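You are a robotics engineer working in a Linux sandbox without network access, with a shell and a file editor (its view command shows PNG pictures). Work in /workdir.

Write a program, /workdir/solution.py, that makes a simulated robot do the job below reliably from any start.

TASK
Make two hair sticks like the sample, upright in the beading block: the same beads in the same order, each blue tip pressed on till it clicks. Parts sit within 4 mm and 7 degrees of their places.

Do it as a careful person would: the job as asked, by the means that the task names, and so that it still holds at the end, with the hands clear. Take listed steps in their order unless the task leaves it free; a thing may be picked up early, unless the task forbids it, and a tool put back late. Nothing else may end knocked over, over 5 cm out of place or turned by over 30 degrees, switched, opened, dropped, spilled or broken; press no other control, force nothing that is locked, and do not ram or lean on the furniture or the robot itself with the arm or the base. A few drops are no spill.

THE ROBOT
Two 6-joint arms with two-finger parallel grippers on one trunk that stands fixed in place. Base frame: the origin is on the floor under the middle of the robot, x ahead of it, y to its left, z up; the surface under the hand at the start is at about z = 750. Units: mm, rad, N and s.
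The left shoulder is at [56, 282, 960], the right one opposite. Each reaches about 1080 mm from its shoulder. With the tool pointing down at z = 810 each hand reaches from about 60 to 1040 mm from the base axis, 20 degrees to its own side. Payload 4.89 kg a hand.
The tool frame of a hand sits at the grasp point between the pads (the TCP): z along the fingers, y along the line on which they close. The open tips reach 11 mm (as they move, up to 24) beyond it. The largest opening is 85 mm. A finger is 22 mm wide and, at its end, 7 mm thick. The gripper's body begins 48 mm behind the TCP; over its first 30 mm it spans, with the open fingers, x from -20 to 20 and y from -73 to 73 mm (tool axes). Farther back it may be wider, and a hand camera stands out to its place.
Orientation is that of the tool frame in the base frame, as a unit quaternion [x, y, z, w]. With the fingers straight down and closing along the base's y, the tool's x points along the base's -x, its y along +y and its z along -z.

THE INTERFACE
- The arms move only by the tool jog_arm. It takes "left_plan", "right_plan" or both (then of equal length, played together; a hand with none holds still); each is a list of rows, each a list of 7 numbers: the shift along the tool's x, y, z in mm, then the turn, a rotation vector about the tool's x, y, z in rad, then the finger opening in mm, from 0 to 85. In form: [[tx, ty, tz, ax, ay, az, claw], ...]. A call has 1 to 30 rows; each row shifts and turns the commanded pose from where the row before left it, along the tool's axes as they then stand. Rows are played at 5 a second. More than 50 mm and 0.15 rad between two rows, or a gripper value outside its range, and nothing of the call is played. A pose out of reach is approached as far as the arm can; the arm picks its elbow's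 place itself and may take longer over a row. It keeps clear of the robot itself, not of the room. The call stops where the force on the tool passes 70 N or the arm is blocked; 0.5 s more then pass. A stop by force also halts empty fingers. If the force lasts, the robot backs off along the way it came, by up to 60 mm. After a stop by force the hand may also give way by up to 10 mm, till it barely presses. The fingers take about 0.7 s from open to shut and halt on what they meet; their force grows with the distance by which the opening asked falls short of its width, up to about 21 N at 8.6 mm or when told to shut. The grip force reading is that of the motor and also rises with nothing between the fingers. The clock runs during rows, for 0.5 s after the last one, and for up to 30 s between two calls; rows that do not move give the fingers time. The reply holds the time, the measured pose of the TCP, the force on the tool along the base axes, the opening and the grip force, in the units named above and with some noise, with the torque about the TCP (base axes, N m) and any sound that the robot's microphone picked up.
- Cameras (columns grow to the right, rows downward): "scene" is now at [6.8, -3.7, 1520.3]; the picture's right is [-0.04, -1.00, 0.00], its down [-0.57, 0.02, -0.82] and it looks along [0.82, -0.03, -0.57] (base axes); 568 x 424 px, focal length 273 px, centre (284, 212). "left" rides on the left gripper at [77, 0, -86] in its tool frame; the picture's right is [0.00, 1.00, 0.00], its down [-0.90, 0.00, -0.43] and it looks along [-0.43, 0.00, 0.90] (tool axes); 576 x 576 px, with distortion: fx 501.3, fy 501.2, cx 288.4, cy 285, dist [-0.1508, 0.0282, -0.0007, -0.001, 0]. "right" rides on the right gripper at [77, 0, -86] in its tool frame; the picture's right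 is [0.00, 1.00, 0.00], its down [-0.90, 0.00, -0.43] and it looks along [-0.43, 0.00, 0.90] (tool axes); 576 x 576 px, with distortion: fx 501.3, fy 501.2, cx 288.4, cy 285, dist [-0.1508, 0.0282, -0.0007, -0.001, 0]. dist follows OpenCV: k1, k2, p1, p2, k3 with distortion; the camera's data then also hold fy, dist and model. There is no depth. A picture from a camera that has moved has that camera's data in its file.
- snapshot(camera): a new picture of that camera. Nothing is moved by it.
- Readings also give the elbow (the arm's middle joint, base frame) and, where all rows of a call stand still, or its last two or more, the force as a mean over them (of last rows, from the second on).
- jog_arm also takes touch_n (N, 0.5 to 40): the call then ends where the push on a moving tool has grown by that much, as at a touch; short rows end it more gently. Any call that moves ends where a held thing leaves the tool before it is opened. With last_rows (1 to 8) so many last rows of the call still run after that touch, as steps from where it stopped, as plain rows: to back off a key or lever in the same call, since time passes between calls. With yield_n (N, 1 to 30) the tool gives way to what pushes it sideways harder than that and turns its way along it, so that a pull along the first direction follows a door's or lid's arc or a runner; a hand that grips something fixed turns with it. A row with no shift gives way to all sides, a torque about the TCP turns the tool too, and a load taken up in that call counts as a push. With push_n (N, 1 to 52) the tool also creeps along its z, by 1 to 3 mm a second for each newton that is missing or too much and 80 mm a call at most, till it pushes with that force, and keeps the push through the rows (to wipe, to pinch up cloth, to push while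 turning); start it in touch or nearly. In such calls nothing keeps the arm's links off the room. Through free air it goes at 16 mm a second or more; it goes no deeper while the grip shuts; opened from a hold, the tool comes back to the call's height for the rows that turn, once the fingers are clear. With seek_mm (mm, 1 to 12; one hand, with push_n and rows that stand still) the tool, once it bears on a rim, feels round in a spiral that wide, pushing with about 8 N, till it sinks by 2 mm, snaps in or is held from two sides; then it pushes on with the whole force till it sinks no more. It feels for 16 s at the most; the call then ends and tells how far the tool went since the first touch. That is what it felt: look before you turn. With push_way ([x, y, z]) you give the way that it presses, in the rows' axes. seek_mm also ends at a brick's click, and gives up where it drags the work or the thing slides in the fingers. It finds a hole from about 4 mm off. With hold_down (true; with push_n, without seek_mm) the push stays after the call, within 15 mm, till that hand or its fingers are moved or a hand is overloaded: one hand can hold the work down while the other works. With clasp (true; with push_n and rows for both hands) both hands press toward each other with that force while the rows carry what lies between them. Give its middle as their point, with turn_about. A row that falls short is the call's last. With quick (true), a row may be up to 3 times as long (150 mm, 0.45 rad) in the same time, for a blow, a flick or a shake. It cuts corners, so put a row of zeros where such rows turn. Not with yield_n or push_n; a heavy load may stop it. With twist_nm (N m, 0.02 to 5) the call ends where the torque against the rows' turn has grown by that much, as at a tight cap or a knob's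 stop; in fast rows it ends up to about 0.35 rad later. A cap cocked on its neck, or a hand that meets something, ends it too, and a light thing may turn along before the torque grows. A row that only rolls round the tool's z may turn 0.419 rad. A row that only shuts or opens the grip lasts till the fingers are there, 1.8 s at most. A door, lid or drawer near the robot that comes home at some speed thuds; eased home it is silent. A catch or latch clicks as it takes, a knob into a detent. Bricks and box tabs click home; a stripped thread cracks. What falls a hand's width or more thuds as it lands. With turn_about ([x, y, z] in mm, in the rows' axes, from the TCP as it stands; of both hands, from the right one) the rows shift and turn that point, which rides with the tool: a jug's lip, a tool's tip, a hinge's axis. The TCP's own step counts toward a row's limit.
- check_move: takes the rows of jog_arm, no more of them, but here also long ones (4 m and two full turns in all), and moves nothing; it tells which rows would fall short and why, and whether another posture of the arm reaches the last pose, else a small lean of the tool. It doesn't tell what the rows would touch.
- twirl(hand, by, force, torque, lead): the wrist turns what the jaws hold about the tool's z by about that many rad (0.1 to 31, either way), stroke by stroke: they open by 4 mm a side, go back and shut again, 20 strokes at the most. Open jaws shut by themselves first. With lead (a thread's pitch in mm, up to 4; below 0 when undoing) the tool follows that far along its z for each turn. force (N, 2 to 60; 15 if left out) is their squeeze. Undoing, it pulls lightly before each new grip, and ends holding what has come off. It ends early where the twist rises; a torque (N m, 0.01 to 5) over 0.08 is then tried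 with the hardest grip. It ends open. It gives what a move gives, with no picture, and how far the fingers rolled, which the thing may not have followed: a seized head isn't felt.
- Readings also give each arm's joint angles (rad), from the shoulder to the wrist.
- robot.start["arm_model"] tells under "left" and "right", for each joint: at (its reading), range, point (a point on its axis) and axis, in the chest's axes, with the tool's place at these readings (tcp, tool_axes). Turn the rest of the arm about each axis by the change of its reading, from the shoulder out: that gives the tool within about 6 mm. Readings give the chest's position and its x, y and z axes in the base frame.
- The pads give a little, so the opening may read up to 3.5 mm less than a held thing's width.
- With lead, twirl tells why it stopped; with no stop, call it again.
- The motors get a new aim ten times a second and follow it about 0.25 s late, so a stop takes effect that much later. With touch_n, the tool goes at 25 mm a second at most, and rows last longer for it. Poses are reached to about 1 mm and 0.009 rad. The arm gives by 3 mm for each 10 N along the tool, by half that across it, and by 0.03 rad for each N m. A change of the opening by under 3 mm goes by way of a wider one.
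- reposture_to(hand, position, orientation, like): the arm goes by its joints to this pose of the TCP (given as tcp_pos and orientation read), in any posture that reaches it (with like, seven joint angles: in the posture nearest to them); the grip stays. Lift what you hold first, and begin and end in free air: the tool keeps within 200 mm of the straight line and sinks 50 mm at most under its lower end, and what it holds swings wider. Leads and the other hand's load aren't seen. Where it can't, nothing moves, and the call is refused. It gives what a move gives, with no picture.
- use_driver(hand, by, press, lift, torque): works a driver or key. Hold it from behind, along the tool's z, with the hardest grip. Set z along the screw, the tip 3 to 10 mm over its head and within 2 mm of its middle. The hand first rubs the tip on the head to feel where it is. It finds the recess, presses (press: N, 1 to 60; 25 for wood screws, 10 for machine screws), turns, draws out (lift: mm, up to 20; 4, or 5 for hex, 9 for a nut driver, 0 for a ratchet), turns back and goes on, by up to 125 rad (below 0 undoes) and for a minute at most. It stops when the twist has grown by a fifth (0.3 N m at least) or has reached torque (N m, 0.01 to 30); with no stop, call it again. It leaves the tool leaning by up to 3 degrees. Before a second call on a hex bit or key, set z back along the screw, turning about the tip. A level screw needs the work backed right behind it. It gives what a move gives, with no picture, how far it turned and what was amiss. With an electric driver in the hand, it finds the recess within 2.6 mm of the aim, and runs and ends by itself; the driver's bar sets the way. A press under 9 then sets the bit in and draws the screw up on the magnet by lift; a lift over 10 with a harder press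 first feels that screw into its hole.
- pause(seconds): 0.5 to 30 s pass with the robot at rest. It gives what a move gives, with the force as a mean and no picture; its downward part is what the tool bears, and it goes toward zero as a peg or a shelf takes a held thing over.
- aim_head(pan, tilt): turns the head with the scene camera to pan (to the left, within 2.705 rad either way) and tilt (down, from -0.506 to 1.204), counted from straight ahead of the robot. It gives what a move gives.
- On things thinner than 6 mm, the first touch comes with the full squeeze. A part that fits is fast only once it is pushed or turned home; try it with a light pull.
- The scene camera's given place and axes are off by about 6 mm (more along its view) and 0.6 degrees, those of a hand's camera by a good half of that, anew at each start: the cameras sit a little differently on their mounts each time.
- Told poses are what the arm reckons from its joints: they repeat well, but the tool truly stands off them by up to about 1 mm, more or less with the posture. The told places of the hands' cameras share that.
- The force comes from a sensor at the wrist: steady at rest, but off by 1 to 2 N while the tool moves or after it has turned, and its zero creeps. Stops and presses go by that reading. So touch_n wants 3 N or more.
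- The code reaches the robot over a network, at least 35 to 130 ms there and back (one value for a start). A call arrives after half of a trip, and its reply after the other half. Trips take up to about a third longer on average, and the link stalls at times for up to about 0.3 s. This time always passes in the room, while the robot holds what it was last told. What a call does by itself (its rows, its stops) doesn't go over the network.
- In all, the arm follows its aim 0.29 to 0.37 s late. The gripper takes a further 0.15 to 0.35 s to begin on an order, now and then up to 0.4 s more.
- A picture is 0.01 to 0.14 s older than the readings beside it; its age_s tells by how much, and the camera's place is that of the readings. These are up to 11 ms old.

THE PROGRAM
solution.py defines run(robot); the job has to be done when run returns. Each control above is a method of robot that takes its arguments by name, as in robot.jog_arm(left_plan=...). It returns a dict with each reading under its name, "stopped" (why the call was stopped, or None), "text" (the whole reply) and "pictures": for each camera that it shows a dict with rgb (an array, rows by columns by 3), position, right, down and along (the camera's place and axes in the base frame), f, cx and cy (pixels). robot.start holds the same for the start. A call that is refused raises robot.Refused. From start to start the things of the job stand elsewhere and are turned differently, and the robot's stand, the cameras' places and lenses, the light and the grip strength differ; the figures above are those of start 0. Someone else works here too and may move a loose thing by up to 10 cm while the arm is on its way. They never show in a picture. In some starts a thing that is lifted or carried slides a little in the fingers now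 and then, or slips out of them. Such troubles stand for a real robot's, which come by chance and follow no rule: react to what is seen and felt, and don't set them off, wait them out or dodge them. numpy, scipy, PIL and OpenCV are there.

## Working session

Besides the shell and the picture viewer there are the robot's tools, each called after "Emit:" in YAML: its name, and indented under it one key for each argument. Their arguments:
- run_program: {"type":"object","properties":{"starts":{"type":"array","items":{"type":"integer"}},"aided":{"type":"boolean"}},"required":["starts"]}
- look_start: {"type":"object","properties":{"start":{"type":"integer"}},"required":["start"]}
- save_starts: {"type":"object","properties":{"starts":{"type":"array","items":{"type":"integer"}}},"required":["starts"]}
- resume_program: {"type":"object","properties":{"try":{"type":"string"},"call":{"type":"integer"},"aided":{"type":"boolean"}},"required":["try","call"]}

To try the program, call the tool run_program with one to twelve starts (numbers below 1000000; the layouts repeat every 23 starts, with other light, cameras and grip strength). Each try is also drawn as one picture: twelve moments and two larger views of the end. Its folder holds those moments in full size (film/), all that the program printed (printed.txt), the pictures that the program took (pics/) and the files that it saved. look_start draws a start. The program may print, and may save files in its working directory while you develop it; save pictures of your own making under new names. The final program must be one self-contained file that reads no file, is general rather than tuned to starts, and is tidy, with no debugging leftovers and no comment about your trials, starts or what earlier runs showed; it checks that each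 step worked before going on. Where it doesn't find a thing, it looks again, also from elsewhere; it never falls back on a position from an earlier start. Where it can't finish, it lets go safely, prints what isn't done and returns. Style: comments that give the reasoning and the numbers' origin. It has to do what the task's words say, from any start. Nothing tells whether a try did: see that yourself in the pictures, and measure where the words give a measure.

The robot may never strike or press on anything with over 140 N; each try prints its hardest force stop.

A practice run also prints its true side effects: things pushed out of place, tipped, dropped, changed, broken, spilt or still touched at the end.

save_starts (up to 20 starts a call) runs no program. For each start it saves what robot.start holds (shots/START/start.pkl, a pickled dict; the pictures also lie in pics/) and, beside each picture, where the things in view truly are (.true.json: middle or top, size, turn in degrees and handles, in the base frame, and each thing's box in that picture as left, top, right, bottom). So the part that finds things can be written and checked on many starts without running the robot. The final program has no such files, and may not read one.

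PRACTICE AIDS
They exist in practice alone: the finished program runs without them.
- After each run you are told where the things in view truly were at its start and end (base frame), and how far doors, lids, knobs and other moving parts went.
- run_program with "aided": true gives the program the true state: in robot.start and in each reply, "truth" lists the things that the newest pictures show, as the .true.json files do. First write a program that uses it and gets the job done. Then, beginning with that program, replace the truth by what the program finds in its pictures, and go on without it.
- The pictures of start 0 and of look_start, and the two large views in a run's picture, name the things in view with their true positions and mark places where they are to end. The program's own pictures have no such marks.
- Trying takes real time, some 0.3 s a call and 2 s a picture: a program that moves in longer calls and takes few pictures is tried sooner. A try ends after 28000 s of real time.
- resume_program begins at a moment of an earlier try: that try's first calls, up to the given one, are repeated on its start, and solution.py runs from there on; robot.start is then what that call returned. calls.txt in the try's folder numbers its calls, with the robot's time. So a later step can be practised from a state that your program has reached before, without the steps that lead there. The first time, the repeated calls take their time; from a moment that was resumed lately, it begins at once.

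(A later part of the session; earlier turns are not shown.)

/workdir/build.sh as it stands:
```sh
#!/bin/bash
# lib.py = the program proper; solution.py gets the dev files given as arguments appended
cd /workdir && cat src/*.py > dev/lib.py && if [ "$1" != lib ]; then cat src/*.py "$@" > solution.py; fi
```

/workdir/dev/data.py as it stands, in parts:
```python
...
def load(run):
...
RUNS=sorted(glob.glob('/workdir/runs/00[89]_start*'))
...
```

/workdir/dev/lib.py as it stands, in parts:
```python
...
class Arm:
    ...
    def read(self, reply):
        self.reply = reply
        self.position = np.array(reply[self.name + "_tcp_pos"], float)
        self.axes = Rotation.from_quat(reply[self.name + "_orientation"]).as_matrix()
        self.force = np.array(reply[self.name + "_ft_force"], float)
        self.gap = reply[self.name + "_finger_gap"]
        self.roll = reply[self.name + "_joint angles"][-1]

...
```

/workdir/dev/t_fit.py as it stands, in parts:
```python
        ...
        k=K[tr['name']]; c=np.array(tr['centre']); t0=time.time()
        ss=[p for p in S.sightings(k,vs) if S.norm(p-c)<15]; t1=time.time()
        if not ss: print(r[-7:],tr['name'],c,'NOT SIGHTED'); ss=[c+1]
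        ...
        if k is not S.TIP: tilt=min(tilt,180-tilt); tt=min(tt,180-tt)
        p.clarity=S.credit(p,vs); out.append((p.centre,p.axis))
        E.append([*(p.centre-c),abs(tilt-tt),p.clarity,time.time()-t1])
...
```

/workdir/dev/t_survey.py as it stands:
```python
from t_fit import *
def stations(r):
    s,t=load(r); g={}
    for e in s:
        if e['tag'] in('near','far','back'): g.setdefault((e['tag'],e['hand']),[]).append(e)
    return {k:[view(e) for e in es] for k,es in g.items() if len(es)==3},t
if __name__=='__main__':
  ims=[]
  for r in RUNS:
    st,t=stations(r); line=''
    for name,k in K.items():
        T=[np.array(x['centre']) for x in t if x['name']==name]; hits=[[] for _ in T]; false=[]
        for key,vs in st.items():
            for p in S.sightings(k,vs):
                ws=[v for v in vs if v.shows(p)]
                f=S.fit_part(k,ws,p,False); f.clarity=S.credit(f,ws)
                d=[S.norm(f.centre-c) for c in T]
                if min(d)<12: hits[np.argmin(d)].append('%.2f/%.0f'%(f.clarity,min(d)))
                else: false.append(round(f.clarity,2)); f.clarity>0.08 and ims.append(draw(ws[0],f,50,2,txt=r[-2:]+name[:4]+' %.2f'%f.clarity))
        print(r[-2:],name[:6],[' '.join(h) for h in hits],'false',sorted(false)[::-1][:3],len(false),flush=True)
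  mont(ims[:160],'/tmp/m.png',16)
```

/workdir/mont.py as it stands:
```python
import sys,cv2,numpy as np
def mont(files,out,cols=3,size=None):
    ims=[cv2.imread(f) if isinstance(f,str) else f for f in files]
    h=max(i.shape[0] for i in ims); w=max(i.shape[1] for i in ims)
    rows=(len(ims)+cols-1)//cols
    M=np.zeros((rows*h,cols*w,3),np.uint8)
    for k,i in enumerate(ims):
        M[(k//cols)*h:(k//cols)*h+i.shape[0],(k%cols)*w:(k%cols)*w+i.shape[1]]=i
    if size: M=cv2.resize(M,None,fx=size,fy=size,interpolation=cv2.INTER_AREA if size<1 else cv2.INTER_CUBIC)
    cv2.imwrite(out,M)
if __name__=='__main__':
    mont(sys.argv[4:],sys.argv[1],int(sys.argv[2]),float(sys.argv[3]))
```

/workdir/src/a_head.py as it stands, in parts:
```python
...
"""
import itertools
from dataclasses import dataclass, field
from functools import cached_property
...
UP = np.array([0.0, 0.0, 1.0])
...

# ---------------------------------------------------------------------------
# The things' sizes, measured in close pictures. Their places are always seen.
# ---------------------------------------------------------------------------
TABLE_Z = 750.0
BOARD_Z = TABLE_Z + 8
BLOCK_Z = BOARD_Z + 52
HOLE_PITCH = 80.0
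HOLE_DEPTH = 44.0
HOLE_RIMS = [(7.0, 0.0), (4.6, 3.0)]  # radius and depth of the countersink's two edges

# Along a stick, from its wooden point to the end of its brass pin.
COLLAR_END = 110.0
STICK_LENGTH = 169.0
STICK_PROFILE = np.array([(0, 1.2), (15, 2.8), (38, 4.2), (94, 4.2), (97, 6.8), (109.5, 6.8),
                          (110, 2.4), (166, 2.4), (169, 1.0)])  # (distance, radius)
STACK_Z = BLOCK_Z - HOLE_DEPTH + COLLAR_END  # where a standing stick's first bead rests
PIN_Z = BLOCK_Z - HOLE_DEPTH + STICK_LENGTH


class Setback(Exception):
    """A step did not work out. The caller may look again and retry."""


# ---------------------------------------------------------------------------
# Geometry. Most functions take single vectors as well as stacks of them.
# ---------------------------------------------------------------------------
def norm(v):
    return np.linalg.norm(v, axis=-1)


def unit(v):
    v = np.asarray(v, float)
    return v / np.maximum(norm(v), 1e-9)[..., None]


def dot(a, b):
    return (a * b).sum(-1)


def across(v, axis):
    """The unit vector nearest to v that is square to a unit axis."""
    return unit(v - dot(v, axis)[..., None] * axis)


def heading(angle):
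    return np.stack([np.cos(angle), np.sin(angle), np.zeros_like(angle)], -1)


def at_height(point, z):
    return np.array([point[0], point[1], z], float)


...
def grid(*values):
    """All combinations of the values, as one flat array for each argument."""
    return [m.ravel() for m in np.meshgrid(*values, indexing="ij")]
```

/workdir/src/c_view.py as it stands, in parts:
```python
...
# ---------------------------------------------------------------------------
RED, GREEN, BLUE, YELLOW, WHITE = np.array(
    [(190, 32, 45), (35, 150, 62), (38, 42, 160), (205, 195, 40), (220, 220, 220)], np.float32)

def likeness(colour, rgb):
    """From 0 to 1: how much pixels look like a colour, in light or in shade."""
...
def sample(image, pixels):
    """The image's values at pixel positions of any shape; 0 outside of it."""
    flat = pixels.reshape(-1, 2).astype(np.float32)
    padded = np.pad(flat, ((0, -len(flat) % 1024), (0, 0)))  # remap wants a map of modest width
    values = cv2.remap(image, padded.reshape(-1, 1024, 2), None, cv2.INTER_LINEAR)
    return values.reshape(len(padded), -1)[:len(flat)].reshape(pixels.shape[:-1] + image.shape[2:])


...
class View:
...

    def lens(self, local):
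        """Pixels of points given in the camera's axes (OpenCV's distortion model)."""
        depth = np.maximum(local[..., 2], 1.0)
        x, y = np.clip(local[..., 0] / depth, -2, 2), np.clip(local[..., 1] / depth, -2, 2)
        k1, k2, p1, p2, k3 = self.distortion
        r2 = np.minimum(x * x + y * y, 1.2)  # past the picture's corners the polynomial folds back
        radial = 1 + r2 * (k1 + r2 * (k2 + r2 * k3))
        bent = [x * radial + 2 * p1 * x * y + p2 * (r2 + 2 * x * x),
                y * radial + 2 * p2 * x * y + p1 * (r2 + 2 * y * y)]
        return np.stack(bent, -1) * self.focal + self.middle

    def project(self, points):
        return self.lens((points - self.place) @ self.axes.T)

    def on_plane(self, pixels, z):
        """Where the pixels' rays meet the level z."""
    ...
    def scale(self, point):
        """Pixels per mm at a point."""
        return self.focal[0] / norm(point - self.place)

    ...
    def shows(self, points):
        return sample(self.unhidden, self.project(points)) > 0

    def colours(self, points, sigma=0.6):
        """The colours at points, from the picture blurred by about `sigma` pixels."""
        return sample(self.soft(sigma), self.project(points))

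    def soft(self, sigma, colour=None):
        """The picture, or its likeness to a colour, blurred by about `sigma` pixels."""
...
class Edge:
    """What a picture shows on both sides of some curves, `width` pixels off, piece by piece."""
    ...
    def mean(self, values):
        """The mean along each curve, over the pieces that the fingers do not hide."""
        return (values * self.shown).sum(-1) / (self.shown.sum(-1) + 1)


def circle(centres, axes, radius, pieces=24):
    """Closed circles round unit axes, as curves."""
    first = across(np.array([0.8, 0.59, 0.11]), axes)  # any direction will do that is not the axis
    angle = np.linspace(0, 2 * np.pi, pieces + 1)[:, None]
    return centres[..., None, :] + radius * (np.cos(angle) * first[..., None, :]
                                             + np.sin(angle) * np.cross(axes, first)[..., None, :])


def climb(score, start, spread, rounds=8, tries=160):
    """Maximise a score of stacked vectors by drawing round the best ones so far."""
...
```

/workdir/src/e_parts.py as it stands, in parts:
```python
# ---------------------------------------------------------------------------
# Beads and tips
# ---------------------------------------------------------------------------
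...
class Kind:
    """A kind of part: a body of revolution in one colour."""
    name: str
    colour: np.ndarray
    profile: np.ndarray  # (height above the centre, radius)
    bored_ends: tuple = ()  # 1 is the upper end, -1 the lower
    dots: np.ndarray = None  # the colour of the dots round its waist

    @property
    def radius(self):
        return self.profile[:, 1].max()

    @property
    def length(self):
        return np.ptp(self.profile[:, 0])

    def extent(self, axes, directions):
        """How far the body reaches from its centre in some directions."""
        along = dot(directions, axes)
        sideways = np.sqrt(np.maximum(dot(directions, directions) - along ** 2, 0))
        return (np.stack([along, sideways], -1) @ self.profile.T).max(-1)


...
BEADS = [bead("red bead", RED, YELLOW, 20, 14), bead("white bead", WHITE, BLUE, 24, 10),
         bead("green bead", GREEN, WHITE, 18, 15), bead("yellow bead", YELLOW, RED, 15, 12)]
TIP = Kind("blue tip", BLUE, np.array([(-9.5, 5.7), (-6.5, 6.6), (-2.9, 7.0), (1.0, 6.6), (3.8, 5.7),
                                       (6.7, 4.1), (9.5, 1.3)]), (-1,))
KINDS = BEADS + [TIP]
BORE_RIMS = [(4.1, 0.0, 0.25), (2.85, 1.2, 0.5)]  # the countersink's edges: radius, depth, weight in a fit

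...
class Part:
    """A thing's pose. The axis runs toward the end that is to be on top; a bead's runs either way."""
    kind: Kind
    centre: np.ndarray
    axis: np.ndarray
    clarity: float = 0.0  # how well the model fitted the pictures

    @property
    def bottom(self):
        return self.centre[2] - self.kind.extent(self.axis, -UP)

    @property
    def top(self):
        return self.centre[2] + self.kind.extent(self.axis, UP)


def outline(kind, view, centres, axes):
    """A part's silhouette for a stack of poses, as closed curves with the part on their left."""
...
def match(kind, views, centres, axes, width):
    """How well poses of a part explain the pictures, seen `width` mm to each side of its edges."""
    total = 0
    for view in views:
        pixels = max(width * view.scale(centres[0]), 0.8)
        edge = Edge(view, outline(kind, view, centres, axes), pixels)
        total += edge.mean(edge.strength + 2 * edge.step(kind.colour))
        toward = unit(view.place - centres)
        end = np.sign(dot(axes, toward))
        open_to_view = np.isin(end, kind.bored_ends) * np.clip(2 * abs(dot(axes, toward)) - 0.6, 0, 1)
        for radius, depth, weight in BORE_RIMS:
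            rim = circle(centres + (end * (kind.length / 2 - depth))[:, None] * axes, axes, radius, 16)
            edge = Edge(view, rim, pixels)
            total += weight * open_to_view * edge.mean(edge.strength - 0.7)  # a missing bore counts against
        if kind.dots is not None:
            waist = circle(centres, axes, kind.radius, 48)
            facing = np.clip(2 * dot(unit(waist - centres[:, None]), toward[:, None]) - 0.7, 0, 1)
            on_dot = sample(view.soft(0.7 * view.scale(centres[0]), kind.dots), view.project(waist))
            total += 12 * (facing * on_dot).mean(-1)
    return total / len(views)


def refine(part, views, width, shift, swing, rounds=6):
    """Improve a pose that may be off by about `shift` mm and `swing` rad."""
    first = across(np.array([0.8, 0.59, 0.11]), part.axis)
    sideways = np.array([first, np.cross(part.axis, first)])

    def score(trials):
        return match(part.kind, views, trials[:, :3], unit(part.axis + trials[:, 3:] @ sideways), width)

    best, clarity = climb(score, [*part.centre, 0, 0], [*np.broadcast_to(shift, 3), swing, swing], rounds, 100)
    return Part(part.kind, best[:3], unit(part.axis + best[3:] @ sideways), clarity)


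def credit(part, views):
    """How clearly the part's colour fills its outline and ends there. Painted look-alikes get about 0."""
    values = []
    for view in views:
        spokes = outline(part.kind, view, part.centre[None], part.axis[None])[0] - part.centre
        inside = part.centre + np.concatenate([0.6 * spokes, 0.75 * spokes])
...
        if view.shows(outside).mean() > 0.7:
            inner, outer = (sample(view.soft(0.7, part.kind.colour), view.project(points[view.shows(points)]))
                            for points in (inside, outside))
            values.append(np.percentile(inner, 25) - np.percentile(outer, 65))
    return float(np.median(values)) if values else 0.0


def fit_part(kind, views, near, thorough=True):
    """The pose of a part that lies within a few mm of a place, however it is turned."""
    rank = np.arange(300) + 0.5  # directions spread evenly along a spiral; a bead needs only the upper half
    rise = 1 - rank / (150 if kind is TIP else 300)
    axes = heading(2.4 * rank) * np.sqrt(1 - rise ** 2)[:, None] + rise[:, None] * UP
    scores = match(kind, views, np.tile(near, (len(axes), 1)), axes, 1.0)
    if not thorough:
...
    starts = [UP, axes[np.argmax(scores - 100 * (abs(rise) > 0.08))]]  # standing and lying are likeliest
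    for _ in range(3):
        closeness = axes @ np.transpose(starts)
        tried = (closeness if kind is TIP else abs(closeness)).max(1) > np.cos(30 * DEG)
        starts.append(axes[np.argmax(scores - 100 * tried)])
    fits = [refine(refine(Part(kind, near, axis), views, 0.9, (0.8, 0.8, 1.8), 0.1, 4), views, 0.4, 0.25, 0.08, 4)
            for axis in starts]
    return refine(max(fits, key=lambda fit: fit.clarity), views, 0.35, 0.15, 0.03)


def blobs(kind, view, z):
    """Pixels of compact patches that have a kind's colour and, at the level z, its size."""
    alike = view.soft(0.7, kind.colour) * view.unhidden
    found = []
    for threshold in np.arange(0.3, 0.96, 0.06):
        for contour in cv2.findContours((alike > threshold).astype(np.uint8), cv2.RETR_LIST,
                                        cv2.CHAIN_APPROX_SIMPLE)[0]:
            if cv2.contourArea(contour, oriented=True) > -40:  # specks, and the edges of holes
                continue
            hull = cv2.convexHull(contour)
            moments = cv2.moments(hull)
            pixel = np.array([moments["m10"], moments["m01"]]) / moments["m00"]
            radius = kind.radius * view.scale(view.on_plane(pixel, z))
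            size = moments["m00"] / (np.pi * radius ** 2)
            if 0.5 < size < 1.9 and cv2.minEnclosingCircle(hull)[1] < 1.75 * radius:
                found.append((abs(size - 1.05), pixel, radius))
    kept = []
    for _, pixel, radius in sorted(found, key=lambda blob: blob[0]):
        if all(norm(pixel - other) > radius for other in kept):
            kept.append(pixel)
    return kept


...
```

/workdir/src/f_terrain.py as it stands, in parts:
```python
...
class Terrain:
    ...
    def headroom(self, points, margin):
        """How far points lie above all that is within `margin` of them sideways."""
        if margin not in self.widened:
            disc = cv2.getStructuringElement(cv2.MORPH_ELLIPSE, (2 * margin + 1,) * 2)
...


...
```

View /tmp/m.png

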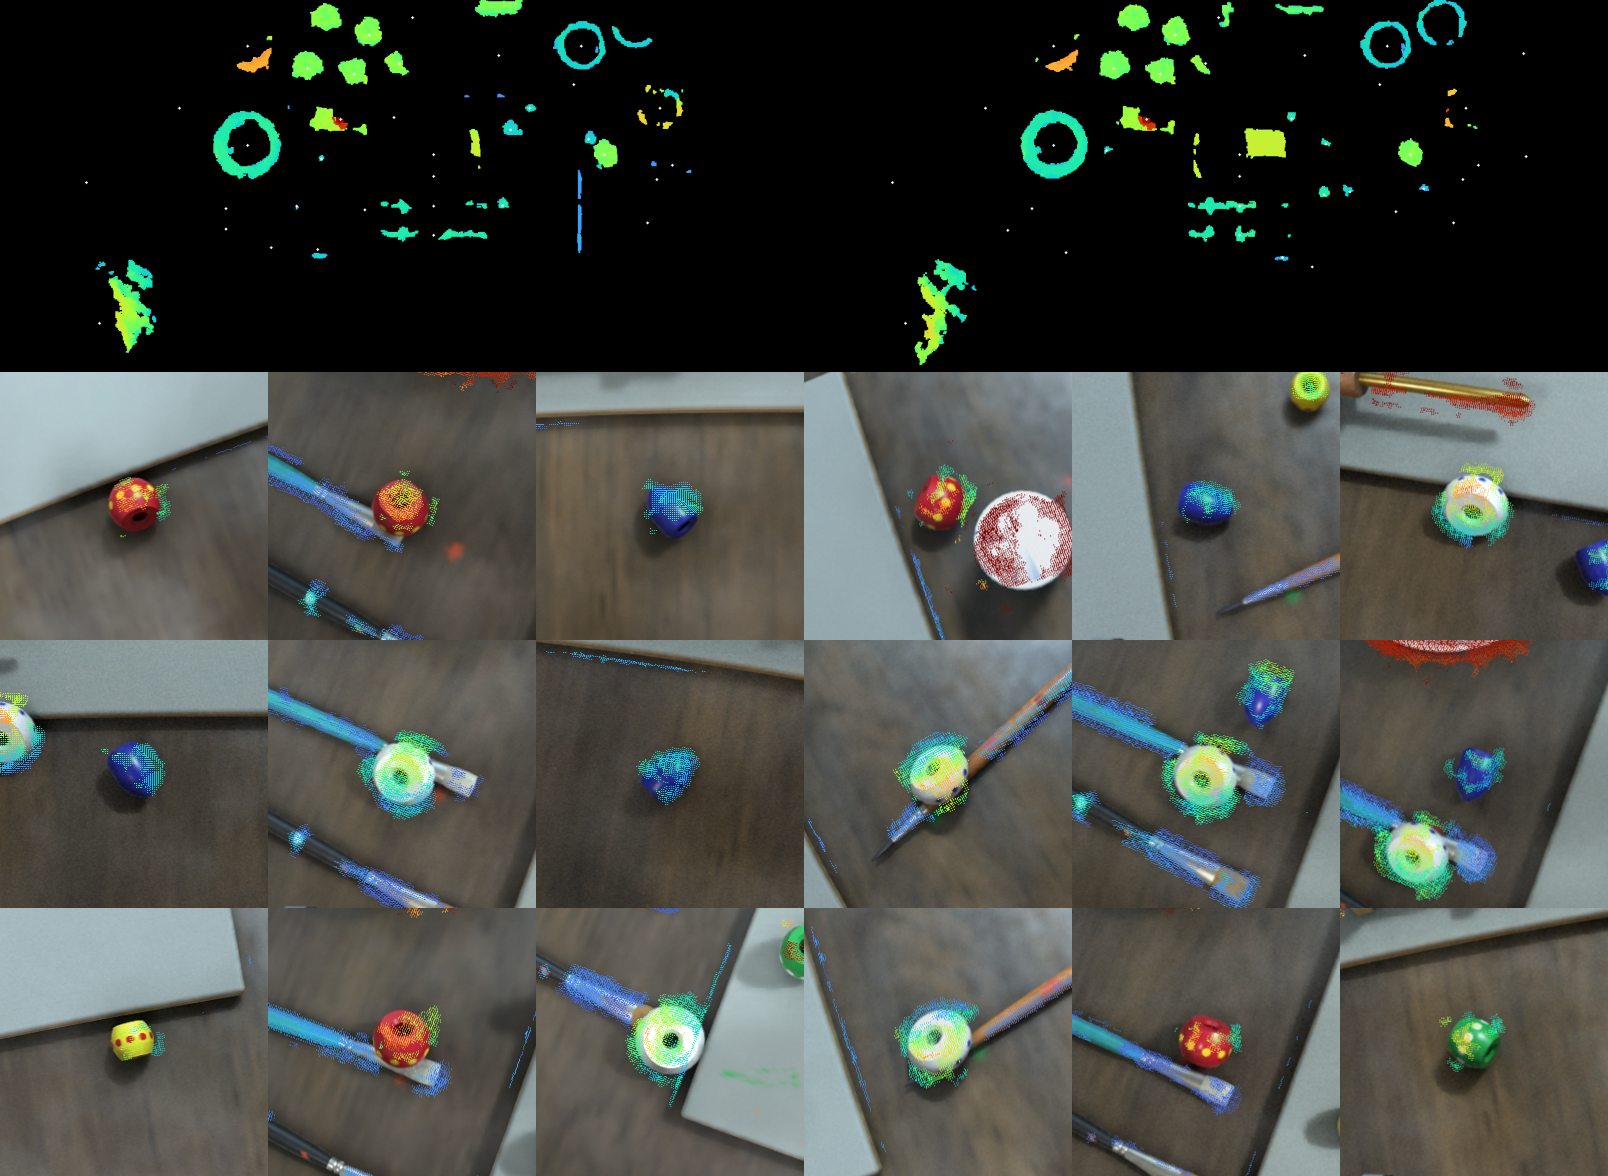

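```bash
cd /workdir/dev && python3 - <<'EOF'
from t_fit import *
ims=[]
for n,(x,y) in (('042',(200,275)),('044',(378,275)),('075',(200,275)),('108',(200,275)),('110',(378,275)),('024',(290,420))):
    im=cv2.imread(f'/workdir/runs/007_start0/pics/{n}_right.png'); ims.append(cv2.resize(cv2.getRectSubPix(im,(90,90),(x,y)),None,fx=3,fy=3,interpolation=cv2.INTER_CUBIC))
for r in RUNS[:6]:
    s,t=load(r); e=[e for e in s if e['tag']=='sample']
    if e: ims.append(cv2.imread(e[0]['file'])[150:420,153:423])
for r in RUNS[:6]:
    s,t=load(r); e=[e for e in s if e['tag']=='stick']
    if e: ims.append(cv2.resize(cv2.imread(e[0]['file']),(270,270),interpolation=cv2.INTER_AREA))
mont(ims,'/tmp/m.png',6)
EOF
ls /workdir/runs/007_start0; head -c 1500 /workdir/runs/007_start0/calls.txt
```

```text
calls.txt
film
film.png
pics
printed.txt
solution.py
1 5.0 s jog_arm
2 6.1 s jog_arm
3 8.2 s jog_arm
4 8.3 s snapshot
5 9.4 s jog_arm
6 11.2 s jog_arm
7 11.2 s snapshot
8 12.6 s jog_arm
9 14.3 s jog_arm
10 14.3 s snapshot
11 15.9 s jog_arm
12 21.0 s jog_arm
13 22.0 s jog_arm
14 22.0 s snapshot
15 27.1 s jog_arm
16 27.1 s snapshot
17 28.7 s jog_arm
18 28.7 s snapshot
19 29.9 s jog_arm
20 29.9 s snapshot
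21 31.3 s jog_arm
22 37.2 s jog_arm
23 38.2 s jog_arm
24 39.7 s jog_arm
25 39.8 s snapshot
26 40.8 s jog_arm
27 42.5 s jog_arm
28 42.6 s snapshot
29 43.9 s jog_arm
30 45.5 s jog_arm
31 45.5 s snapshot
32 47.1 s jog_arm
33 48.6 s jog_arm
34 49.5 s jog_arm
35 49.6 s snapshot
36 50.8 s jog_arm
37 50.8 s snapshot
38 51.8 s jog_arm
39 52.7 s jog_arm
40 53.6 s jog_arm
41 53.7 s snapshot
42 54.7 s jog_arm
43 54.7 s snapshot
44 59.1 s jog_arm
45 59.1 s snapshot
46 60.5 s jog_arm
47 61.6 s jog_arm
48 61.7 s snapshot
49 63.0 s jog_arm
50 64.6 s jog_arm
51 65.5 s jog_arm
52 67.1 s jog_arm
53 67.1 s snapshot
54 68.1 s jog_arm
55 69.8 s jog_arm
56 69.8 s snapshot
57 71.2 s jog_arm
58 72.7 s jog_arm
59 72.8 s snapshot
60 74.3 s jog_arm
61 75.7 s jog_arm
62 76.6 s jog_arm
63 76.7 s snapshot
64 77.8 s jog_arm
65 77.9 s snapshot
66 78.8 s jog_arm
67 79.8 s jog_arm
68 79.8 s snapshot
69 80.8 s jog_arm
70 81.7 s jog_arm
71 81.8 s snapshot
72 86.1 s jog_arm
73 86.2 s snapshot
74 87.7 s jog_arm
75 88.8 s jog_arm
76 88.9 s snapshot
77 90.2 s jog_arm
78 92.1 s jog_arm
79 93.0 s jog_arm
80 94.5 s jog_arm
81 94.6 s snapshot
82 95.5 s jog_arm
83 97.5 s jo
```

View /tmp/m.png

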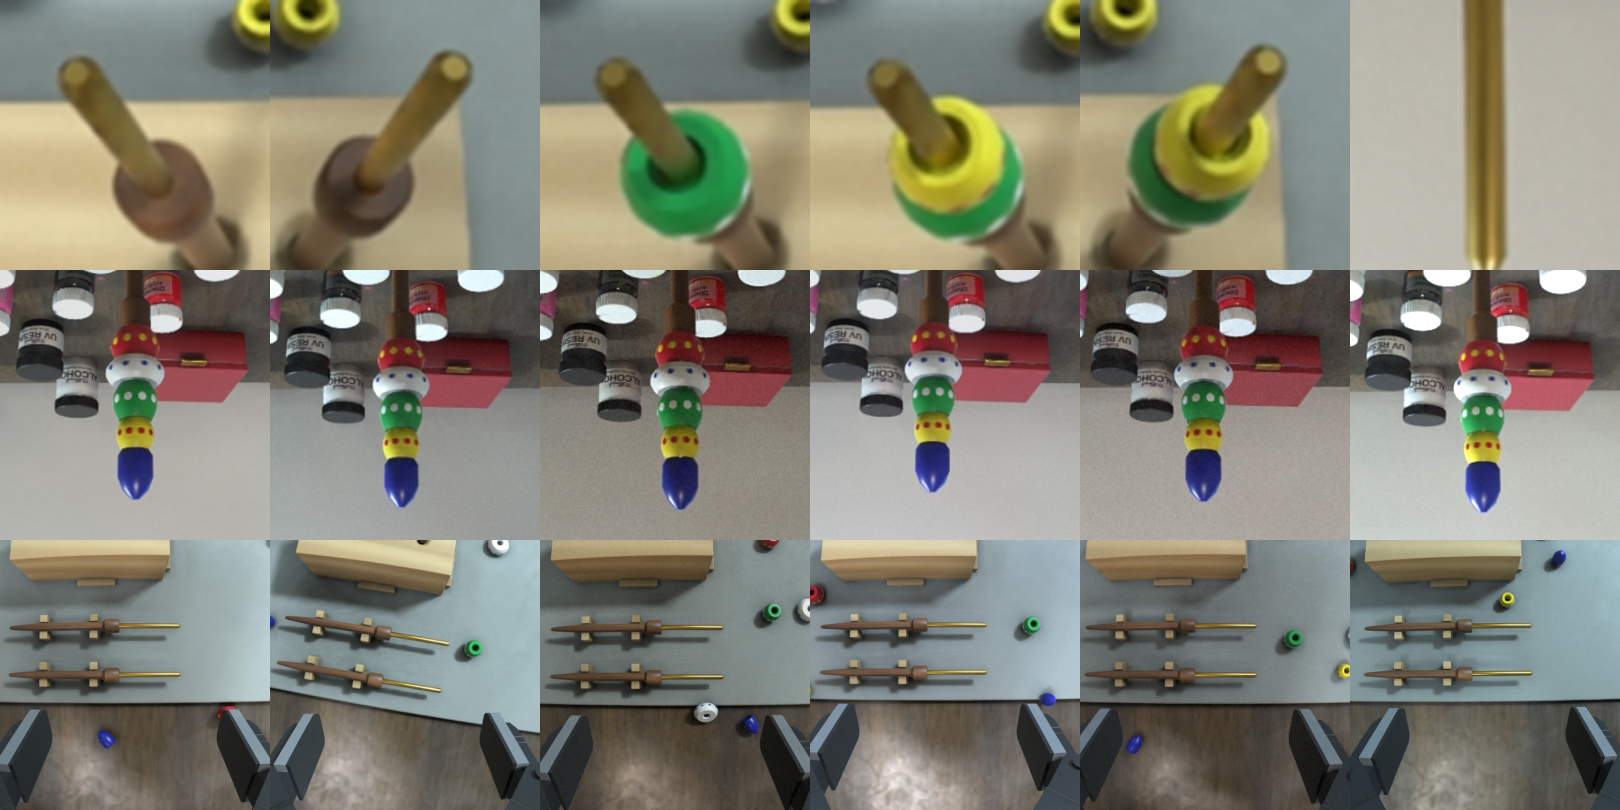

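```bash
cd /workdir && python3 - <<'EOF'
p='src/a_head.py'; s=open(p).read()
a=s.index('STICK_PROFILE'); b=s.index('STACK_Z =')
s=s[:a]+s[b:]
s=s.replace("import itertools\nfrom dataclasses import dataclass, field","import copy\nimport itertools\nfrom dataclasses import dataclass, field, replace")
open(p,'w').write(s)

p='src/c_view.py'; s=open(p).read()
s=s.replace('''RED, GREEN, BLUE, YELLOW, WHITE = np.array(
    [(190, 32, 45), (35, 150, 62), (38, 42, 160), (205, 195, 40), (220, 220, 220)], np.float32)''','''RED, GREEN, BLUE, YELLOW, WHITE, BRASS, BROWN = np.array(
    [(190, 32, 45), (35, 150, 62), (38, 42, 160), (205, 195, 40), (220, 220, 220),
     (150, 122, 45), (130, 88, 62)], np.float32)''')
s=s.replace('''    def lens(self''','''    def from_tool(self):
        """The same picture with its geometry in the tool frame, where a held thing stands still."""
        view = copy.copy(self)
        view.unhidden = self.unhidden
        view.place, view.axes = (self.place - self.tool_position) @ self.tool_axes, self.axes @ self.tool_axes
        return view

    def lens(self''')
open(p,'w').write(s)

p='src/e_parts.py'; s=open(p).read()
s=s.replace("# Beads and tips","# Beads, tips and sticks: their shapes, and fitting these to pictures")
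s=s.replace('''round its waist

''','''round its waist
    grip: float = 0.0  # the height at which it is widest, and is held

''',1)
s=s.replace("(6.7, 4.1), (9.5, 1.3)]), (-1,))\nKINDS = BEADS + [TIP]\n",'''(6.7, 4.1), (9.5, 1.3)]), (-1,), grip=-2.5)
STICK = Kind("stick", BROWN, np.array([(0, 1.2), (15, 2.8), (38, 4.2), (94, 4.2), (97, 6.8), (109.9, 6.8),
                                       (110, 2.45), (169, 2.45)]) - (STICK_LENGTH / 2, 0), grip=20.0)
# Two convex pieces of a stick, which fix its place lengthwise.
COLLAR = Kind("collar", BROWN, np.array([(-8, 4.2), (-5, 6.8), (7, 6.8), (8, 6.0)]))
PIN_END = Kind("pin", BRASS, np.array([(-4, 2.45), (2.6, 2.45), (4, 1.3)]))
''')
s=s.replace('''    clarity: float = 0.0  # how well the model fitted the pictures
''','''    clarity: float = 0.0  # see match
    credit: float = 0.0  # see credit

    def at(self, height):
        """The point on the axis that far above the centre."""
        return self.centre + np.multiply.outer(height, self.axis)

    @property
    def surface(self):
        """Points all over the part."""
        heights = np.linspace(-0.5, 0.5, int(self.kind.length / 2.5) + 1) * self.kind.length
        radii = np.interp(heights, *self.kind.profile.T)
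        return circle(self.at(heights), self.axis, radii[:, None, None], 16).reshape(-1, 3)
''')
s=s.replace('''    total = 0
    for view in views:
        pixels = max''','''    if kind is STICK:
        return match_stick(views, centres + STICK_LENGTH / 2 * axes, axes, width, STICK_LENGTH, [])
    total = 0
    for view in views:
        pixels = max''')
a=s.index('def refine('); b=s.index('def credit(')
s=s[:a]+'''def uppermost(beads):
    """The kind of the last thing on a pin, and how far its centre lies under the pin's end."""
    last = beads[-1] if beads else COLLAR
    return last, STICK_LENGTH - COLLAR_END - sum(kind.length for kind in beads) + last.length / 2


def match_stick(views, ends, axes, width, length, beads):
    """As match, for the last `length` mm of a stick whose pin ends at `ends`."""
    last, depth = uppermost(beads)
    total = (match(PIN_END, views, ends - PIN_END.length / 2 * axes, axes, width)
             + match(last, views, ends - depth * axes, axes, max(width, 0.6 * bool(beads))) / 2)  # beads have play
    depths = np.linspace(2, length - 1, 24)
    radii = np.interp(STICK_LENGTH / 2 - depths, *STICK.profile.T)[:, None]
    spine = ends[:, None] - depths[:, None] * axes[:, None]
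    for view, side in itertools.product(views, (1, -1)):
        aside = side * unit(np.cross(axes, ends - view.place))[:, None]
        edge = Edge(view, spine + radii * aside, max(width * view.scale(ends[0]), 0.8))
        step = np.where(depths[1:] < STICK_LENGTH - COLLAR_END, edge.step(BRASS), edge.step(BROWN))
        total += edge.mean(edge.strength + side * step) / (2 * len(views))
    return total / 2.5


def refine(part, views, width, shift, swing, rounds=6, expected=None):
    """Improve a pose that may be off by about `shift` mm and `swing` rad.

    What the pictures leave open is settled by the expected pose, if there is one.
    """
    first = across(np.array([0.8, 0.59, 0.11]), part.axis)
    sideways = np.array([first, np.cross(part.axis, first)])

    def score(trials):
        centres, axes = trials[:, :3], unit(part.axis + trials[:, 3:] @ sideways)
        fits = match(part.kind, views, centres, axes, width)
        if expected is not None:
            fits -= 0.06 * (np.log1p((norm(centres - expected.centre) / 1.5) ** 2)
                            + np.log1p((norm(axes - expected.axis) / 0.08) ** 2))
        return fits

    best, clarity = climb(score, [*part.centre, 0, 0], [*np.broadcast_to(shift, 3), swing, swing], rounds, 100)
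    return Part(part.kind, best[:3], unit(part.axis + best[3:] @ sideways), clarity)


'''+s[b:]
s=s.replace('''    values = []
    for view in views:
        spokes = outline(part.kind, view, part.centre[None], part.axis[None])[0] - part.centre
        inside = part.centre + np.concatenate([0.6 * spokes, 0.75 * spokes])
        outside = part.centre + spokes + 1.6 * unit(spokes)
        if view.shows(outside).mean() > 0.7:
            inner, outer = (sample(view.soft(0.7, part.kind.colour), view.project(points[view.shows(points)]))
''','''    values = []
    for view in views:
        if part.kind is STICK:  # judged by its pin, since its wood is much like the table's
            colour, hubs = BRASS, part.at(np.linspace(COLLAR_END + 8, STICK_LENGTH - 3, 30) - STICK_LENGTH / 2)
            spokes = np.outer([1, -1] * 15, PIN_END.radius * unit(np.cross(part.axis, part.centre - view.place)))
        else:
            colour, hubs = part.kind.colour, part.centre
            spokes = outline(part.kind, view, part.centre[None], part.axis[None])[0] - hubs
        inside = np.concatenate([hubs + 0.6 * spokes, hubs + 0.75 * spokes])
        outside = hubs + spokes + 1.6 * unit(spokes)
        if view.shows(inside).mean() > 0.7 and view.shows(outside).mean() > 0.3:
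            inner, outer = (sample(view.soft(0.7, colour), view.project(points[view.shows(points)]))
''')
s=s.replace('''        return refine(Part(kind, near, axes[np.argmax(scores)]), views, 0.9, 1.0, 0.15, 4)
''','''        return judged(refine(Part(kind, near, axes[np.argmax(scores)]), views, 0.9, 1.0, 0.15, 4), views)
''').replace('''    return refine(max(fits, key=lambda fit: fit.clarity), views, 0.35, 0.15, 0.03)
''','''    return judged(refine(max(fits, key=lambda fit: fit.clarity), views, 0.35, 0.15, 0.03), views)


def fit_held(expected, views):
    """The pose of a part in the fingers, in the tool frame. It may have slid from where it was."""
    views = [view.from_tool() for view in views]
    swing = 3 / expected.kind.length
    starts = [expected] + [replace(expected, centre=expected.centre + (x, 0, z))
                           for x, z in ((4, 4), (-4, -4), (4, -4), (-4, 4))]
    rough = [refine(start, views, 1.0, (1.5, 0.4, 1.5), swing, 5, expected) for start in starts]
    fits = [refine(start, views, 0.35, 0.4, swing / 3, 9, expected)
            for start in (expected, max(rough, key=lambda fit: fit.clarity))]
    return judged(max(fits, key=lambda fit: fit.clarity), views)


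def fit_pin(views, hole, beads):
    """The end of the pin that stands in a hole, and the last thing on it, as parts."""
    pivot = hole - 5 * UP  # the stick rocks about the hole's narrow mouth
    expected = end = at_height(hole, PIN_Z)
    for width, spread in ((1.0, 1.5), (0.35, 0.35)):
        def score(ends):
            bare = PIN_Z - STACK_Z - sum(kind.length for kind in beads)
            return (match_stick(views, ends, unit(ends - pivot), width, bare, beads)
                    - 0.04 * np.log1p((norm(ends - expected) / 1.5) ** 2))
        end, clarity = climb(score, end, [spread] * 3, 6)
    axis = unit(end - pivot)
    last, depth = uppermost(beads)
    return Part(PIN_END, end - PIN_END.length / 2 * axis, axis, clarity), judged(Part(last, end - depth * axis, axis), views)
''')
s=s.replace('''def credit(part, views):
    """How clearly the part's colour fills its outline and ends there. Painted look-alikes get about 0."""''','''def judged(part, views):
    """The part with its credit: how clearly its colour fills its outline and ends there.

    True parts get 0.4 to 1, painted look-alikes about 0.
    """''').replace('''    return float(np.median(values)) if values else 0.0''','''    boost = 2 if part.kind.colour is WHITE else 1  # the grey board is itself half white
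    return replace(part, credit=boost * float(np.median(values or [0])))''').replace("# see credit","# see judged")
a=s.index('def blobs(')
s=s[:a]+'''# ---------------------------------------------------------------------------
# Finding things in pictures
# ---------------------------------------------------------------------------
def patches(view, colour):
    """Convex outlines of patches of a colour, for strict and for lax ideas of that colour."""
    alike = view.soft(0.7, colour) * view.unhidden
    for threshold in np.arange(0.3, 0.96, 0.06):
        mask = (alike > threshold).astype(np.uint8)
        for contour in cv2.findContours(mask, cv2.RETR_LIST, cv2.CHAIN_APPROX_SIMPLE)[0]:
            if cv2.contourArea(contour, oriented=True) < -40:  # neither a speck nor a hole's edge
                yield cv2.convexHull(contour)


def blobs(kind, view, z):
    """Pixels of compact patches that have a kind's colour and, at the level z, its size."""
    found = []
    for hull in patches(view, kind.colour):
        moments = cv2.moments(hull)
        pixel = np.array([moments["m10"], moments["m01"]]) / moments["m00"]
        radius = kind.radius * view.scale(view.on_plane(pixel, z))
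        size = moments["m00"] / (np.pi * radius ** 2)
        if 0.5 < size < 1.9 and cv2.minEnclosingCircle(hull)[1] < 1.75 * radius:
            found.append((abs(size - 1.05), pixel, radius))
    kept = []
    for _, pixel, radius in sorted(found, key=lambda blob: blob[0]):
        if all(norm(pixel - other) > radius for other in kept):
            kept.append(pixel)
    return kept


def triangulate(views, pixels):
    """The point nearest to the rays of a pixel in each view."""
    rays = [unit(view.on_plane(pixel, 0) - view.place) for view, pixel in zip(views, pixels)]
    squares = [np.eye(3) - np.outer(ray, ray) for ray in rays]
    return np.linalg.solve(sum(squares), sum(square @ view.place for square, view in zip(squares, views)))


def sightings(kind, views, low, high):
    """Places between two levels where patches of a kind's colour line up in two pictures or more."""
    middle = (low + high) / 2
    seen = [(view, pixel) for view in views for pixel in blobs(kind, view, low)]
    found = []
    for (view_a, a), (view_b, b) in itertools.combinations(seen, 2):
        if view_a is not view_b and norm(view_a.on_plane(a, middle) - view_b.on_plane(b, middle)) < (high - low) / 2:
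            place = triangulate([view_a, view_b], [a, b])
            agree = {view: pixel for view, pixel in seen if norm(view.project(place) - pixel) < 3 * view.scale(place)}
            if len(agree) > 1:
                found.append((len(agree), triangulate(agree, agree.values())))
    kept = []
    for _, place in sorted(found, key=lambda sighting: -sighting[0]):
        if low < place[2] < high and all(norm((place - other)[:2]) > kind.radius for other in kept):
            kept.append(place)
    return kept


def lying_sticks(views):
    """Sticks, found by their brass pins."""
    pin = STICK_LENGTH - COLLAR_END
    sticks, tried = [], []
    for view in views:
        for hull in patches(view, BRASS):
            corners = view.on_plane(hull[:, 0], BOARD_Z + 10)
            middle, sides, angle = cv2.minAreaRect(corners[:, :2].astype(np.float32))
            middle = at_height(middle, BOARD_Z + 10)
            showing = [v for v in views if v.shows(corners).all()]
            if (abs(max(sides) - pin) > 12 or min(sides) > 9 or len(showing) < 2
                    or any(norm(middle - other) < 12 for other in tried)):
                continue
            tried.append(middle)
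            along = heading(np.radians(angle + 90 * (sides[1] > sides[0])))
            way, rise = grid((1, -1), np.arange(-16, 30, 2))
            axes = np.outer(way, along)
            centres = middle + np.outer(rise, unit(view.place - middle)) - COLLAR_END / 2 * axes
            best = np.argmax(match(STICK, showing, centres, axes, 1.5))
            rough = refine(Part(STICK, centres[best], axes[best]), showing, 1.2, 1.5, 0.04, 8)
            sticks.append(judged(refine(rough, showing, 0.45, 0.4, 0.008, 8), showing))
    return sticks


def loose_parts(kind, views, jig, thorough):
    """Whatever may be a part of a kind, lying on the table or on the jig."""
    if kind is STICK:
        return lying_sticks(views)
    parts = []
    for place in sightings(kind, views, TABLE_Z - 6, BLOCK_Z + 22):
        showing = [view for view in views if view.shows(place)]
        if showing and jig.headroom(place, 6) < 26:
            parts.append(fit_part(kind, showing, place, thorough))
    return parts


def read_stick(views, place):
    """The tip of an upright beaded stick near a place, and the beads under it from the bottom up."""
    spots = [spot for spot in sightings(TIP, views, place[2] - 25, place[2] + 25) if norm(spot - place) < 30]
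    if not spots:
        raise Setback(f"no blue tip is seen near {place.round()}")
    tip = Part(TIP, spots[0], UP)
    tip = refine(refine(tip, views, 0.9, 1.5, 0.05), views, 0.4, 0.3, 0.04)
    beads, level = [], tip.at(-TIP.length / 2)
    while True:
        alike = {kind: [] for kind in BEADS}
        for kind, view in itertools.product(BEADS, views):
            waist = circle(level - 0.5 * kind.length * UP, UP, kind.radius, 48)
            waist = waist[(waist - level) @ across(view.place - level, UP) > 0.6 * kind.radius]
            band = np.concatenate([waist - 2.5 * UP, waist, waist + 2.5 * UP])
            alike[kind].append(np.median(likeness(kind.colour, view.colours(band))))
        kind = max(BEADS, key=lambda kind: np.mean(alike[kind]))
        if np.mean(alike[kind]) < 0.25 or level[2] - kind.length < STACK_Z - 5:
            return tip, beads
        beads.insert(0, kind)
        level = level - kind.length * UP


'''
open(p,'w').write(s)
EOF
./build.sh lib; sed -i 's/S.KINDS/S.BEADS+[S.TIP]/; s/S.sightings(k,vs)/S.sightings(k,vs,744,832)/; s/p.clarity=S.credit(p,vs); //' dev/t_fit.py
cat > dev/t_stick.py <<'EOF'
from t_survey import *
for r in RUNS:
    s,t=load(r); T=[np.array(x['centre']) for x in t if x['name']=='hair stick']
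    groups={'close':[view(e) for e in s if e['tag']=='stick']}; groups.update(stations(r)[0])
    for key,vs in groups.items():
        if len(vs)<3: continue
        t0=time.time()
        for p in S.lying_sticks(vs):
            print(r[-2:],key,min((p.centre-c for c in T),key=S.norm),p.axis,round(p.clarity,2),round(p.credit,2),round(time.time()-t0,1))
    sm=np.array([x['centre'] for x in t if x['name']=='sample'][0])
    print('   sample',[(k[0],(p-sm).round()) for k,vs in groups.items() for p in S.sightings(S.TIP,vs,900,970)])
EOF
cd dev; python3 t_stick.py | head -70
```

```text
t1 close [-1.01  1.16  0.39] [ 0.   -1.   -0.01] 1.74 0.48 1.7
t1 close [-1.11  0.94  0.55] [ 0.   -1.   -0.02] 1.76 0.46 1.7
t1 close [ 59.03 -24.29  16.41] [-0.02  1.    0.06] 0.45 0.01 1.7
t1 ('near', 'left') [129.78 100.88   3.38] [-0.15  0.97  0.18] 1.06 0.06 0.8
t1 ('near', 'right') [  5.72   4.14 -11.25] [-0.02 -1.    0.03] 1.56 0.27 1.8
t1 ('near', 'right') [  12.18 -317.8   -21.74] [ 0.24 -0.97 -0.06] 1.13 -0.09 1.8
t1 ('near', 'right') [ 2.4   1.31 -4.82] [-0.03 -1.    0.06] 1.6 0.28 1.8
t1 ('far', 'right') [-0.09  0.59 -3.31] [ 0.02 -1.    0.07] 1.49 0.34 1.8
t1 ('far', 'right') [ 0.59 -0.32 -1.32] [ 0.01 -1.    0.05] 1.5 0.35 1.8
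t1 ('far', 'right') [57.24 14.84 17.98] [-0.02 -0.99  0.15] 0.86 0.02 1.8
   sample [('far', array([ 0.,  0., 84.]))]
10 close [-0.27  0.99  1.9 ] [ 0.02 -1.   -0.04] 1.67 0.41 2.0
10 close [0.07 0.67 0.57] [ 0.01 -1.   -0.01] 1.74 0.49 2.0
10 close [63.83  7.3   8.3 ] [ 0.06  0.99 -0.13] 0.37 -0.02 2.0
10 ('near', 'right') [ 1.54  1.06 -2.15] [-0.03 -1.    0.06] 1.55 0.29 1.4
10 ('near', 'right') [  5.47   4.2  -10.92] [-0.04 -1.    0.08] 1.43 0.31 1.4
10 ('far', 'right') [ 0.27 -0.21 -2.26] [ 0.02 -1.    0.07] 1.42 0.3 3.1
10 ('far', 'right') [114.71  32.87  17.66] [-0.37 -0.92  0.15] 0.82 -0.04 3.1
10 ('far', 'right') [-0.96  1.77 -8.06] [ 0.03 -0.99  0.11] 1.38 0.3 3.1
10 ('far', 'right') [  -6.82 -417.41    0.41] [-0.19  0.98 -0.06] 1.14 0.03 3.1
10 ('far', 'right') [ 347.   -151.96   19.35] [0.12 0.99 0.01] 0.59 -0.02 3.1
10 ('far', 'right') [ 350.88 -128.22   18.7 ] [0.07 1.   0.02] 0.53 -0.16 3.1
   sample [('far', array([ 1.,  0., 85.]))]
t7 close [ 0.17 -0.02 -0.48] [ 0. -1.  0.] 1.68 0.39 2.0
t7 close [-0.13  0.08  1.16] [ 0.   -1.   -0.02] 1.68 0.41 2.0
t7 close [ 57.71 -40.2   21.03] [ 0.02  1.   -0.  ] 0.45 0.02 2.0
t7 ('far', 'left') [ 0.71 12.51  0.55] [ 0.01 -1.    0.05] 1.21 0.24 1.1
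t7 ('far', 'left') [ 1.53 -0.41  1.45] [-0.02 -1.   -0.06] 1.49 0.23 1.1
t7 ('near', 'right') [ 5.76  2.7  -4.65] [-0.03 -1.    0.05] 1.38 0.26 1.4
t7 ('near', 'right') [ 4.69  2.52 -3.68] [-0.03 -1.    0.06] 1.38 0.3 1.4
   sample [('far', array([ 1., -0., 86.]))]
11 close [-0.93 -0.92 -0.7 ] [ 0.   -1.   -0.01] 1.69 0.39 3.2
11 close [-0.92 -0.91 -0.96] [ 0.   -1.   -0.01] 1.72 0.38 3.2
11 close [-6.16 11.97  3.23] [ 0.07 -1.   -0.05] 1.12 0.19 3.2
11 close [52.33 15.93 27.7 ] [ 0.07 -0.99 -0.1 ] 0.52 0.02 3.2
11 close [ 60.56 -10.57  12.26] [-0.03  1.    0.09] 0.54 0.01 3.2
11 ('near', 'left') [119.48 222.72  19.09] [ 0.01 -1.   -0.08] 0.69 0.05 0.8
11 ('back', 'left') [-0.14 -0.99  1.94] [-0.01 -1.   -0.02] 1.69 0.3 2.0
11 ('back', 'left') [ 0.76 -1.07  3.46] [-0.02 -1.   -0.05] 1.72 0.3 2.0
11 ('back', 'left') [ 90.38  13.02 -27.61] [-0.23 -0.95 -0.22] 0.39 -0.07 2.0
11 ('near', 'right') [ 1.68  1.68 -4.81] [-0.02 -1.    0.03] 1.56 0.3 1.9
11 ('near', 'right') [   8.26 -308.27  -13.56] [ 0.29 -0.94 -0.19] 1.1 0.14 1.9
11 ('near', 'right') [ 1.43  1.94 -6.36] [-0.02 -1.    0.05] 1.52 0.27 1.9
11 ('far', 'right') [-1.9   2.38 -6.66] [ 0.01 -1.    0.06] 1.5 0.36 2.8
11 ('far', 'right') [-0.19 -0.84  0.7 ] [ 0.02 -1.    0.06] 1.56 0.35 2.8
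11 ('far', 'right') [ 351.29 -103.85   17.67] [-0.   -0.99  0.17] 0.8 -0.37 2.9
11 ('far', 'right') [107.92 -73.73 -19.47] [ 0.15  0.99 -0.04] 0.53 -0.02 2.9
11 ('far', 'right') [  15.66 -318.72  -17.53] [ 0.18 -0.98 -0.1 ] 1.14 0.07 2.9
11 ('far', 'right') [ -19.16 -401.19  -29.7 ] [-0.16  0.97  0.16] 1.05 0.0 2.9
   sample [('far', array([ 1., -1., 83.])), ('far', array([ -55., -507.,   80.]))]
12 close [-0.19  0.96  0.35] [ 0.   -1.   -0.01] 1.5 0.5 2.0
12 close [-0.22  0.93  0.08] [-0.   -1.   -0.01] 1.6 0.52 2.0
12 close [-0.33 13.1  -1.13] [ 0.   -1.    0.02] 1.15 0.57 2.0
12 ('near', 'left') [ -6.72  12.04 -14.11] [ 0.13 -0.99 -0.06] 1.04 -0.07 0.5
12 ('back', 'left') [ -9.21  -2.16 -19.45] [ 0.07 -0.99  0.16] 1.35 0.36 2.1
12 ('back', 'left') [-0.67  0.5  -0.42] [-0.   -1.   -0.01] 1.51 0.34 2.1
12 ('back', 'left') [110.5   10.28 -18.09] [ 0.01 -0.96  0.29] 0.38 -0.08 2.1
12 ('near', 'right') [ 1.41  3.64 -3.07] [-0.03 -1.    0.05] 1.51 0.35 2.0
12 ('near', 'right') [  12.06 -317.96  -18.75] [ 0.26 -0.96 -0.11] 1.01 0.16 2.0
12 ('near', 'right') [ 0.73  3.53 -2.21] [-0.02 -1.    0.03] 1.5 0.32 2.0
12 ('near', 'right') [68.47 22.75 -2.67] [-0.15 -0.94  0.32] 0.54 0.02 2.0
12 ('far', 'right') [110.72  21.7   19.88] [ 0.02 -1.    0.03] 0.62 -0.04 2.4
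12 ('far', 'right') [0.32 2.24 1.85] [ 0.01 -1.    0.02] 1.53 0.38 2.4
12 ('far', 'right') [  14.07 -310.09  -19.04] [ 0.2  -0.98 -0.01] 1.01 0.1 2.4
12 ('far', 'right') [-0.97  4.44 -4.29] [ 0.   -1.    0.03] 1.62 0.4 2.4
12 ('far', 'right') [   1.59 -473.34  -25.85] [-0.21  0.97  0.1 ] 0.95 0.11 2.4
12 ('far', 'right') [ -19.41 -393.49  -26.33] [-0.17  0.98  0.13] 1.02 -0.02 2.4
12 ('far', 'right') [ 348.04 -146.74   13.69] [0.1  0.99 0.09] 0.68 -0.12 2.4
   sample [('far', array([ 1., -0., 83.]))]
13 close [-0.33 -0.1   0.  ] [ 0. -1. -0.] 1.77 0.47 1.4Exception ignored on flushing sys.stdout:
BrokenPipeError: [Errno 32] Broken pipe
```

```bash
cd /workdir/dev && python3 - <<'EOF'
from t_survey import *
ims=[]
for r in RUNS[0:1]+RUNS[4:6]:
    s,t=load(r); T=[np.array(x['centre']) for x in t if x['name']=='hair stick']
    vs=[view(e) for e in s if e['tag']=='stick']
    p=max(S.lying_sticks(vs),key=lambda p:p.clarity); a=S.across(p.axis,S.UP); c=p.centre.copy(); c[2]=774
    for v in vs[:2]:
        n=S.unit(np.cross(a,c-v.place)); ss,ww=np.meshgrid(np.arange(-88,88,.1),np.arange(-9,9,.1))
        im=np.clip(S.sample(v.rgb,v.project(c+ss[...,None]*a+ww[...,None]*n))[:,:,::-1],0,255).astype(np.uint8).copy()
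        for h in np.arange(-84.5,85,1.):
            for sg in(1,-1): cv2.circle(im,(int((h+88)*10),int(90+sg*10*np.interp(h,*S.STICK.profile.T))),1,(255,0,255),-1)
        for d in range(0,171,10): cv2.putText(im,'|%d'%d,(int((d+3.5)*10)-2,12),0,.4,(0,0,0))
        cv2.putText(im,'cam at %d'%((v.place-c)@a+84.5),(5,170),0,.5,(0,0,0))
        ims.append(im)
mont(ims,'/tmp/m.png',1)
EOF
```

```text
(no output)
```

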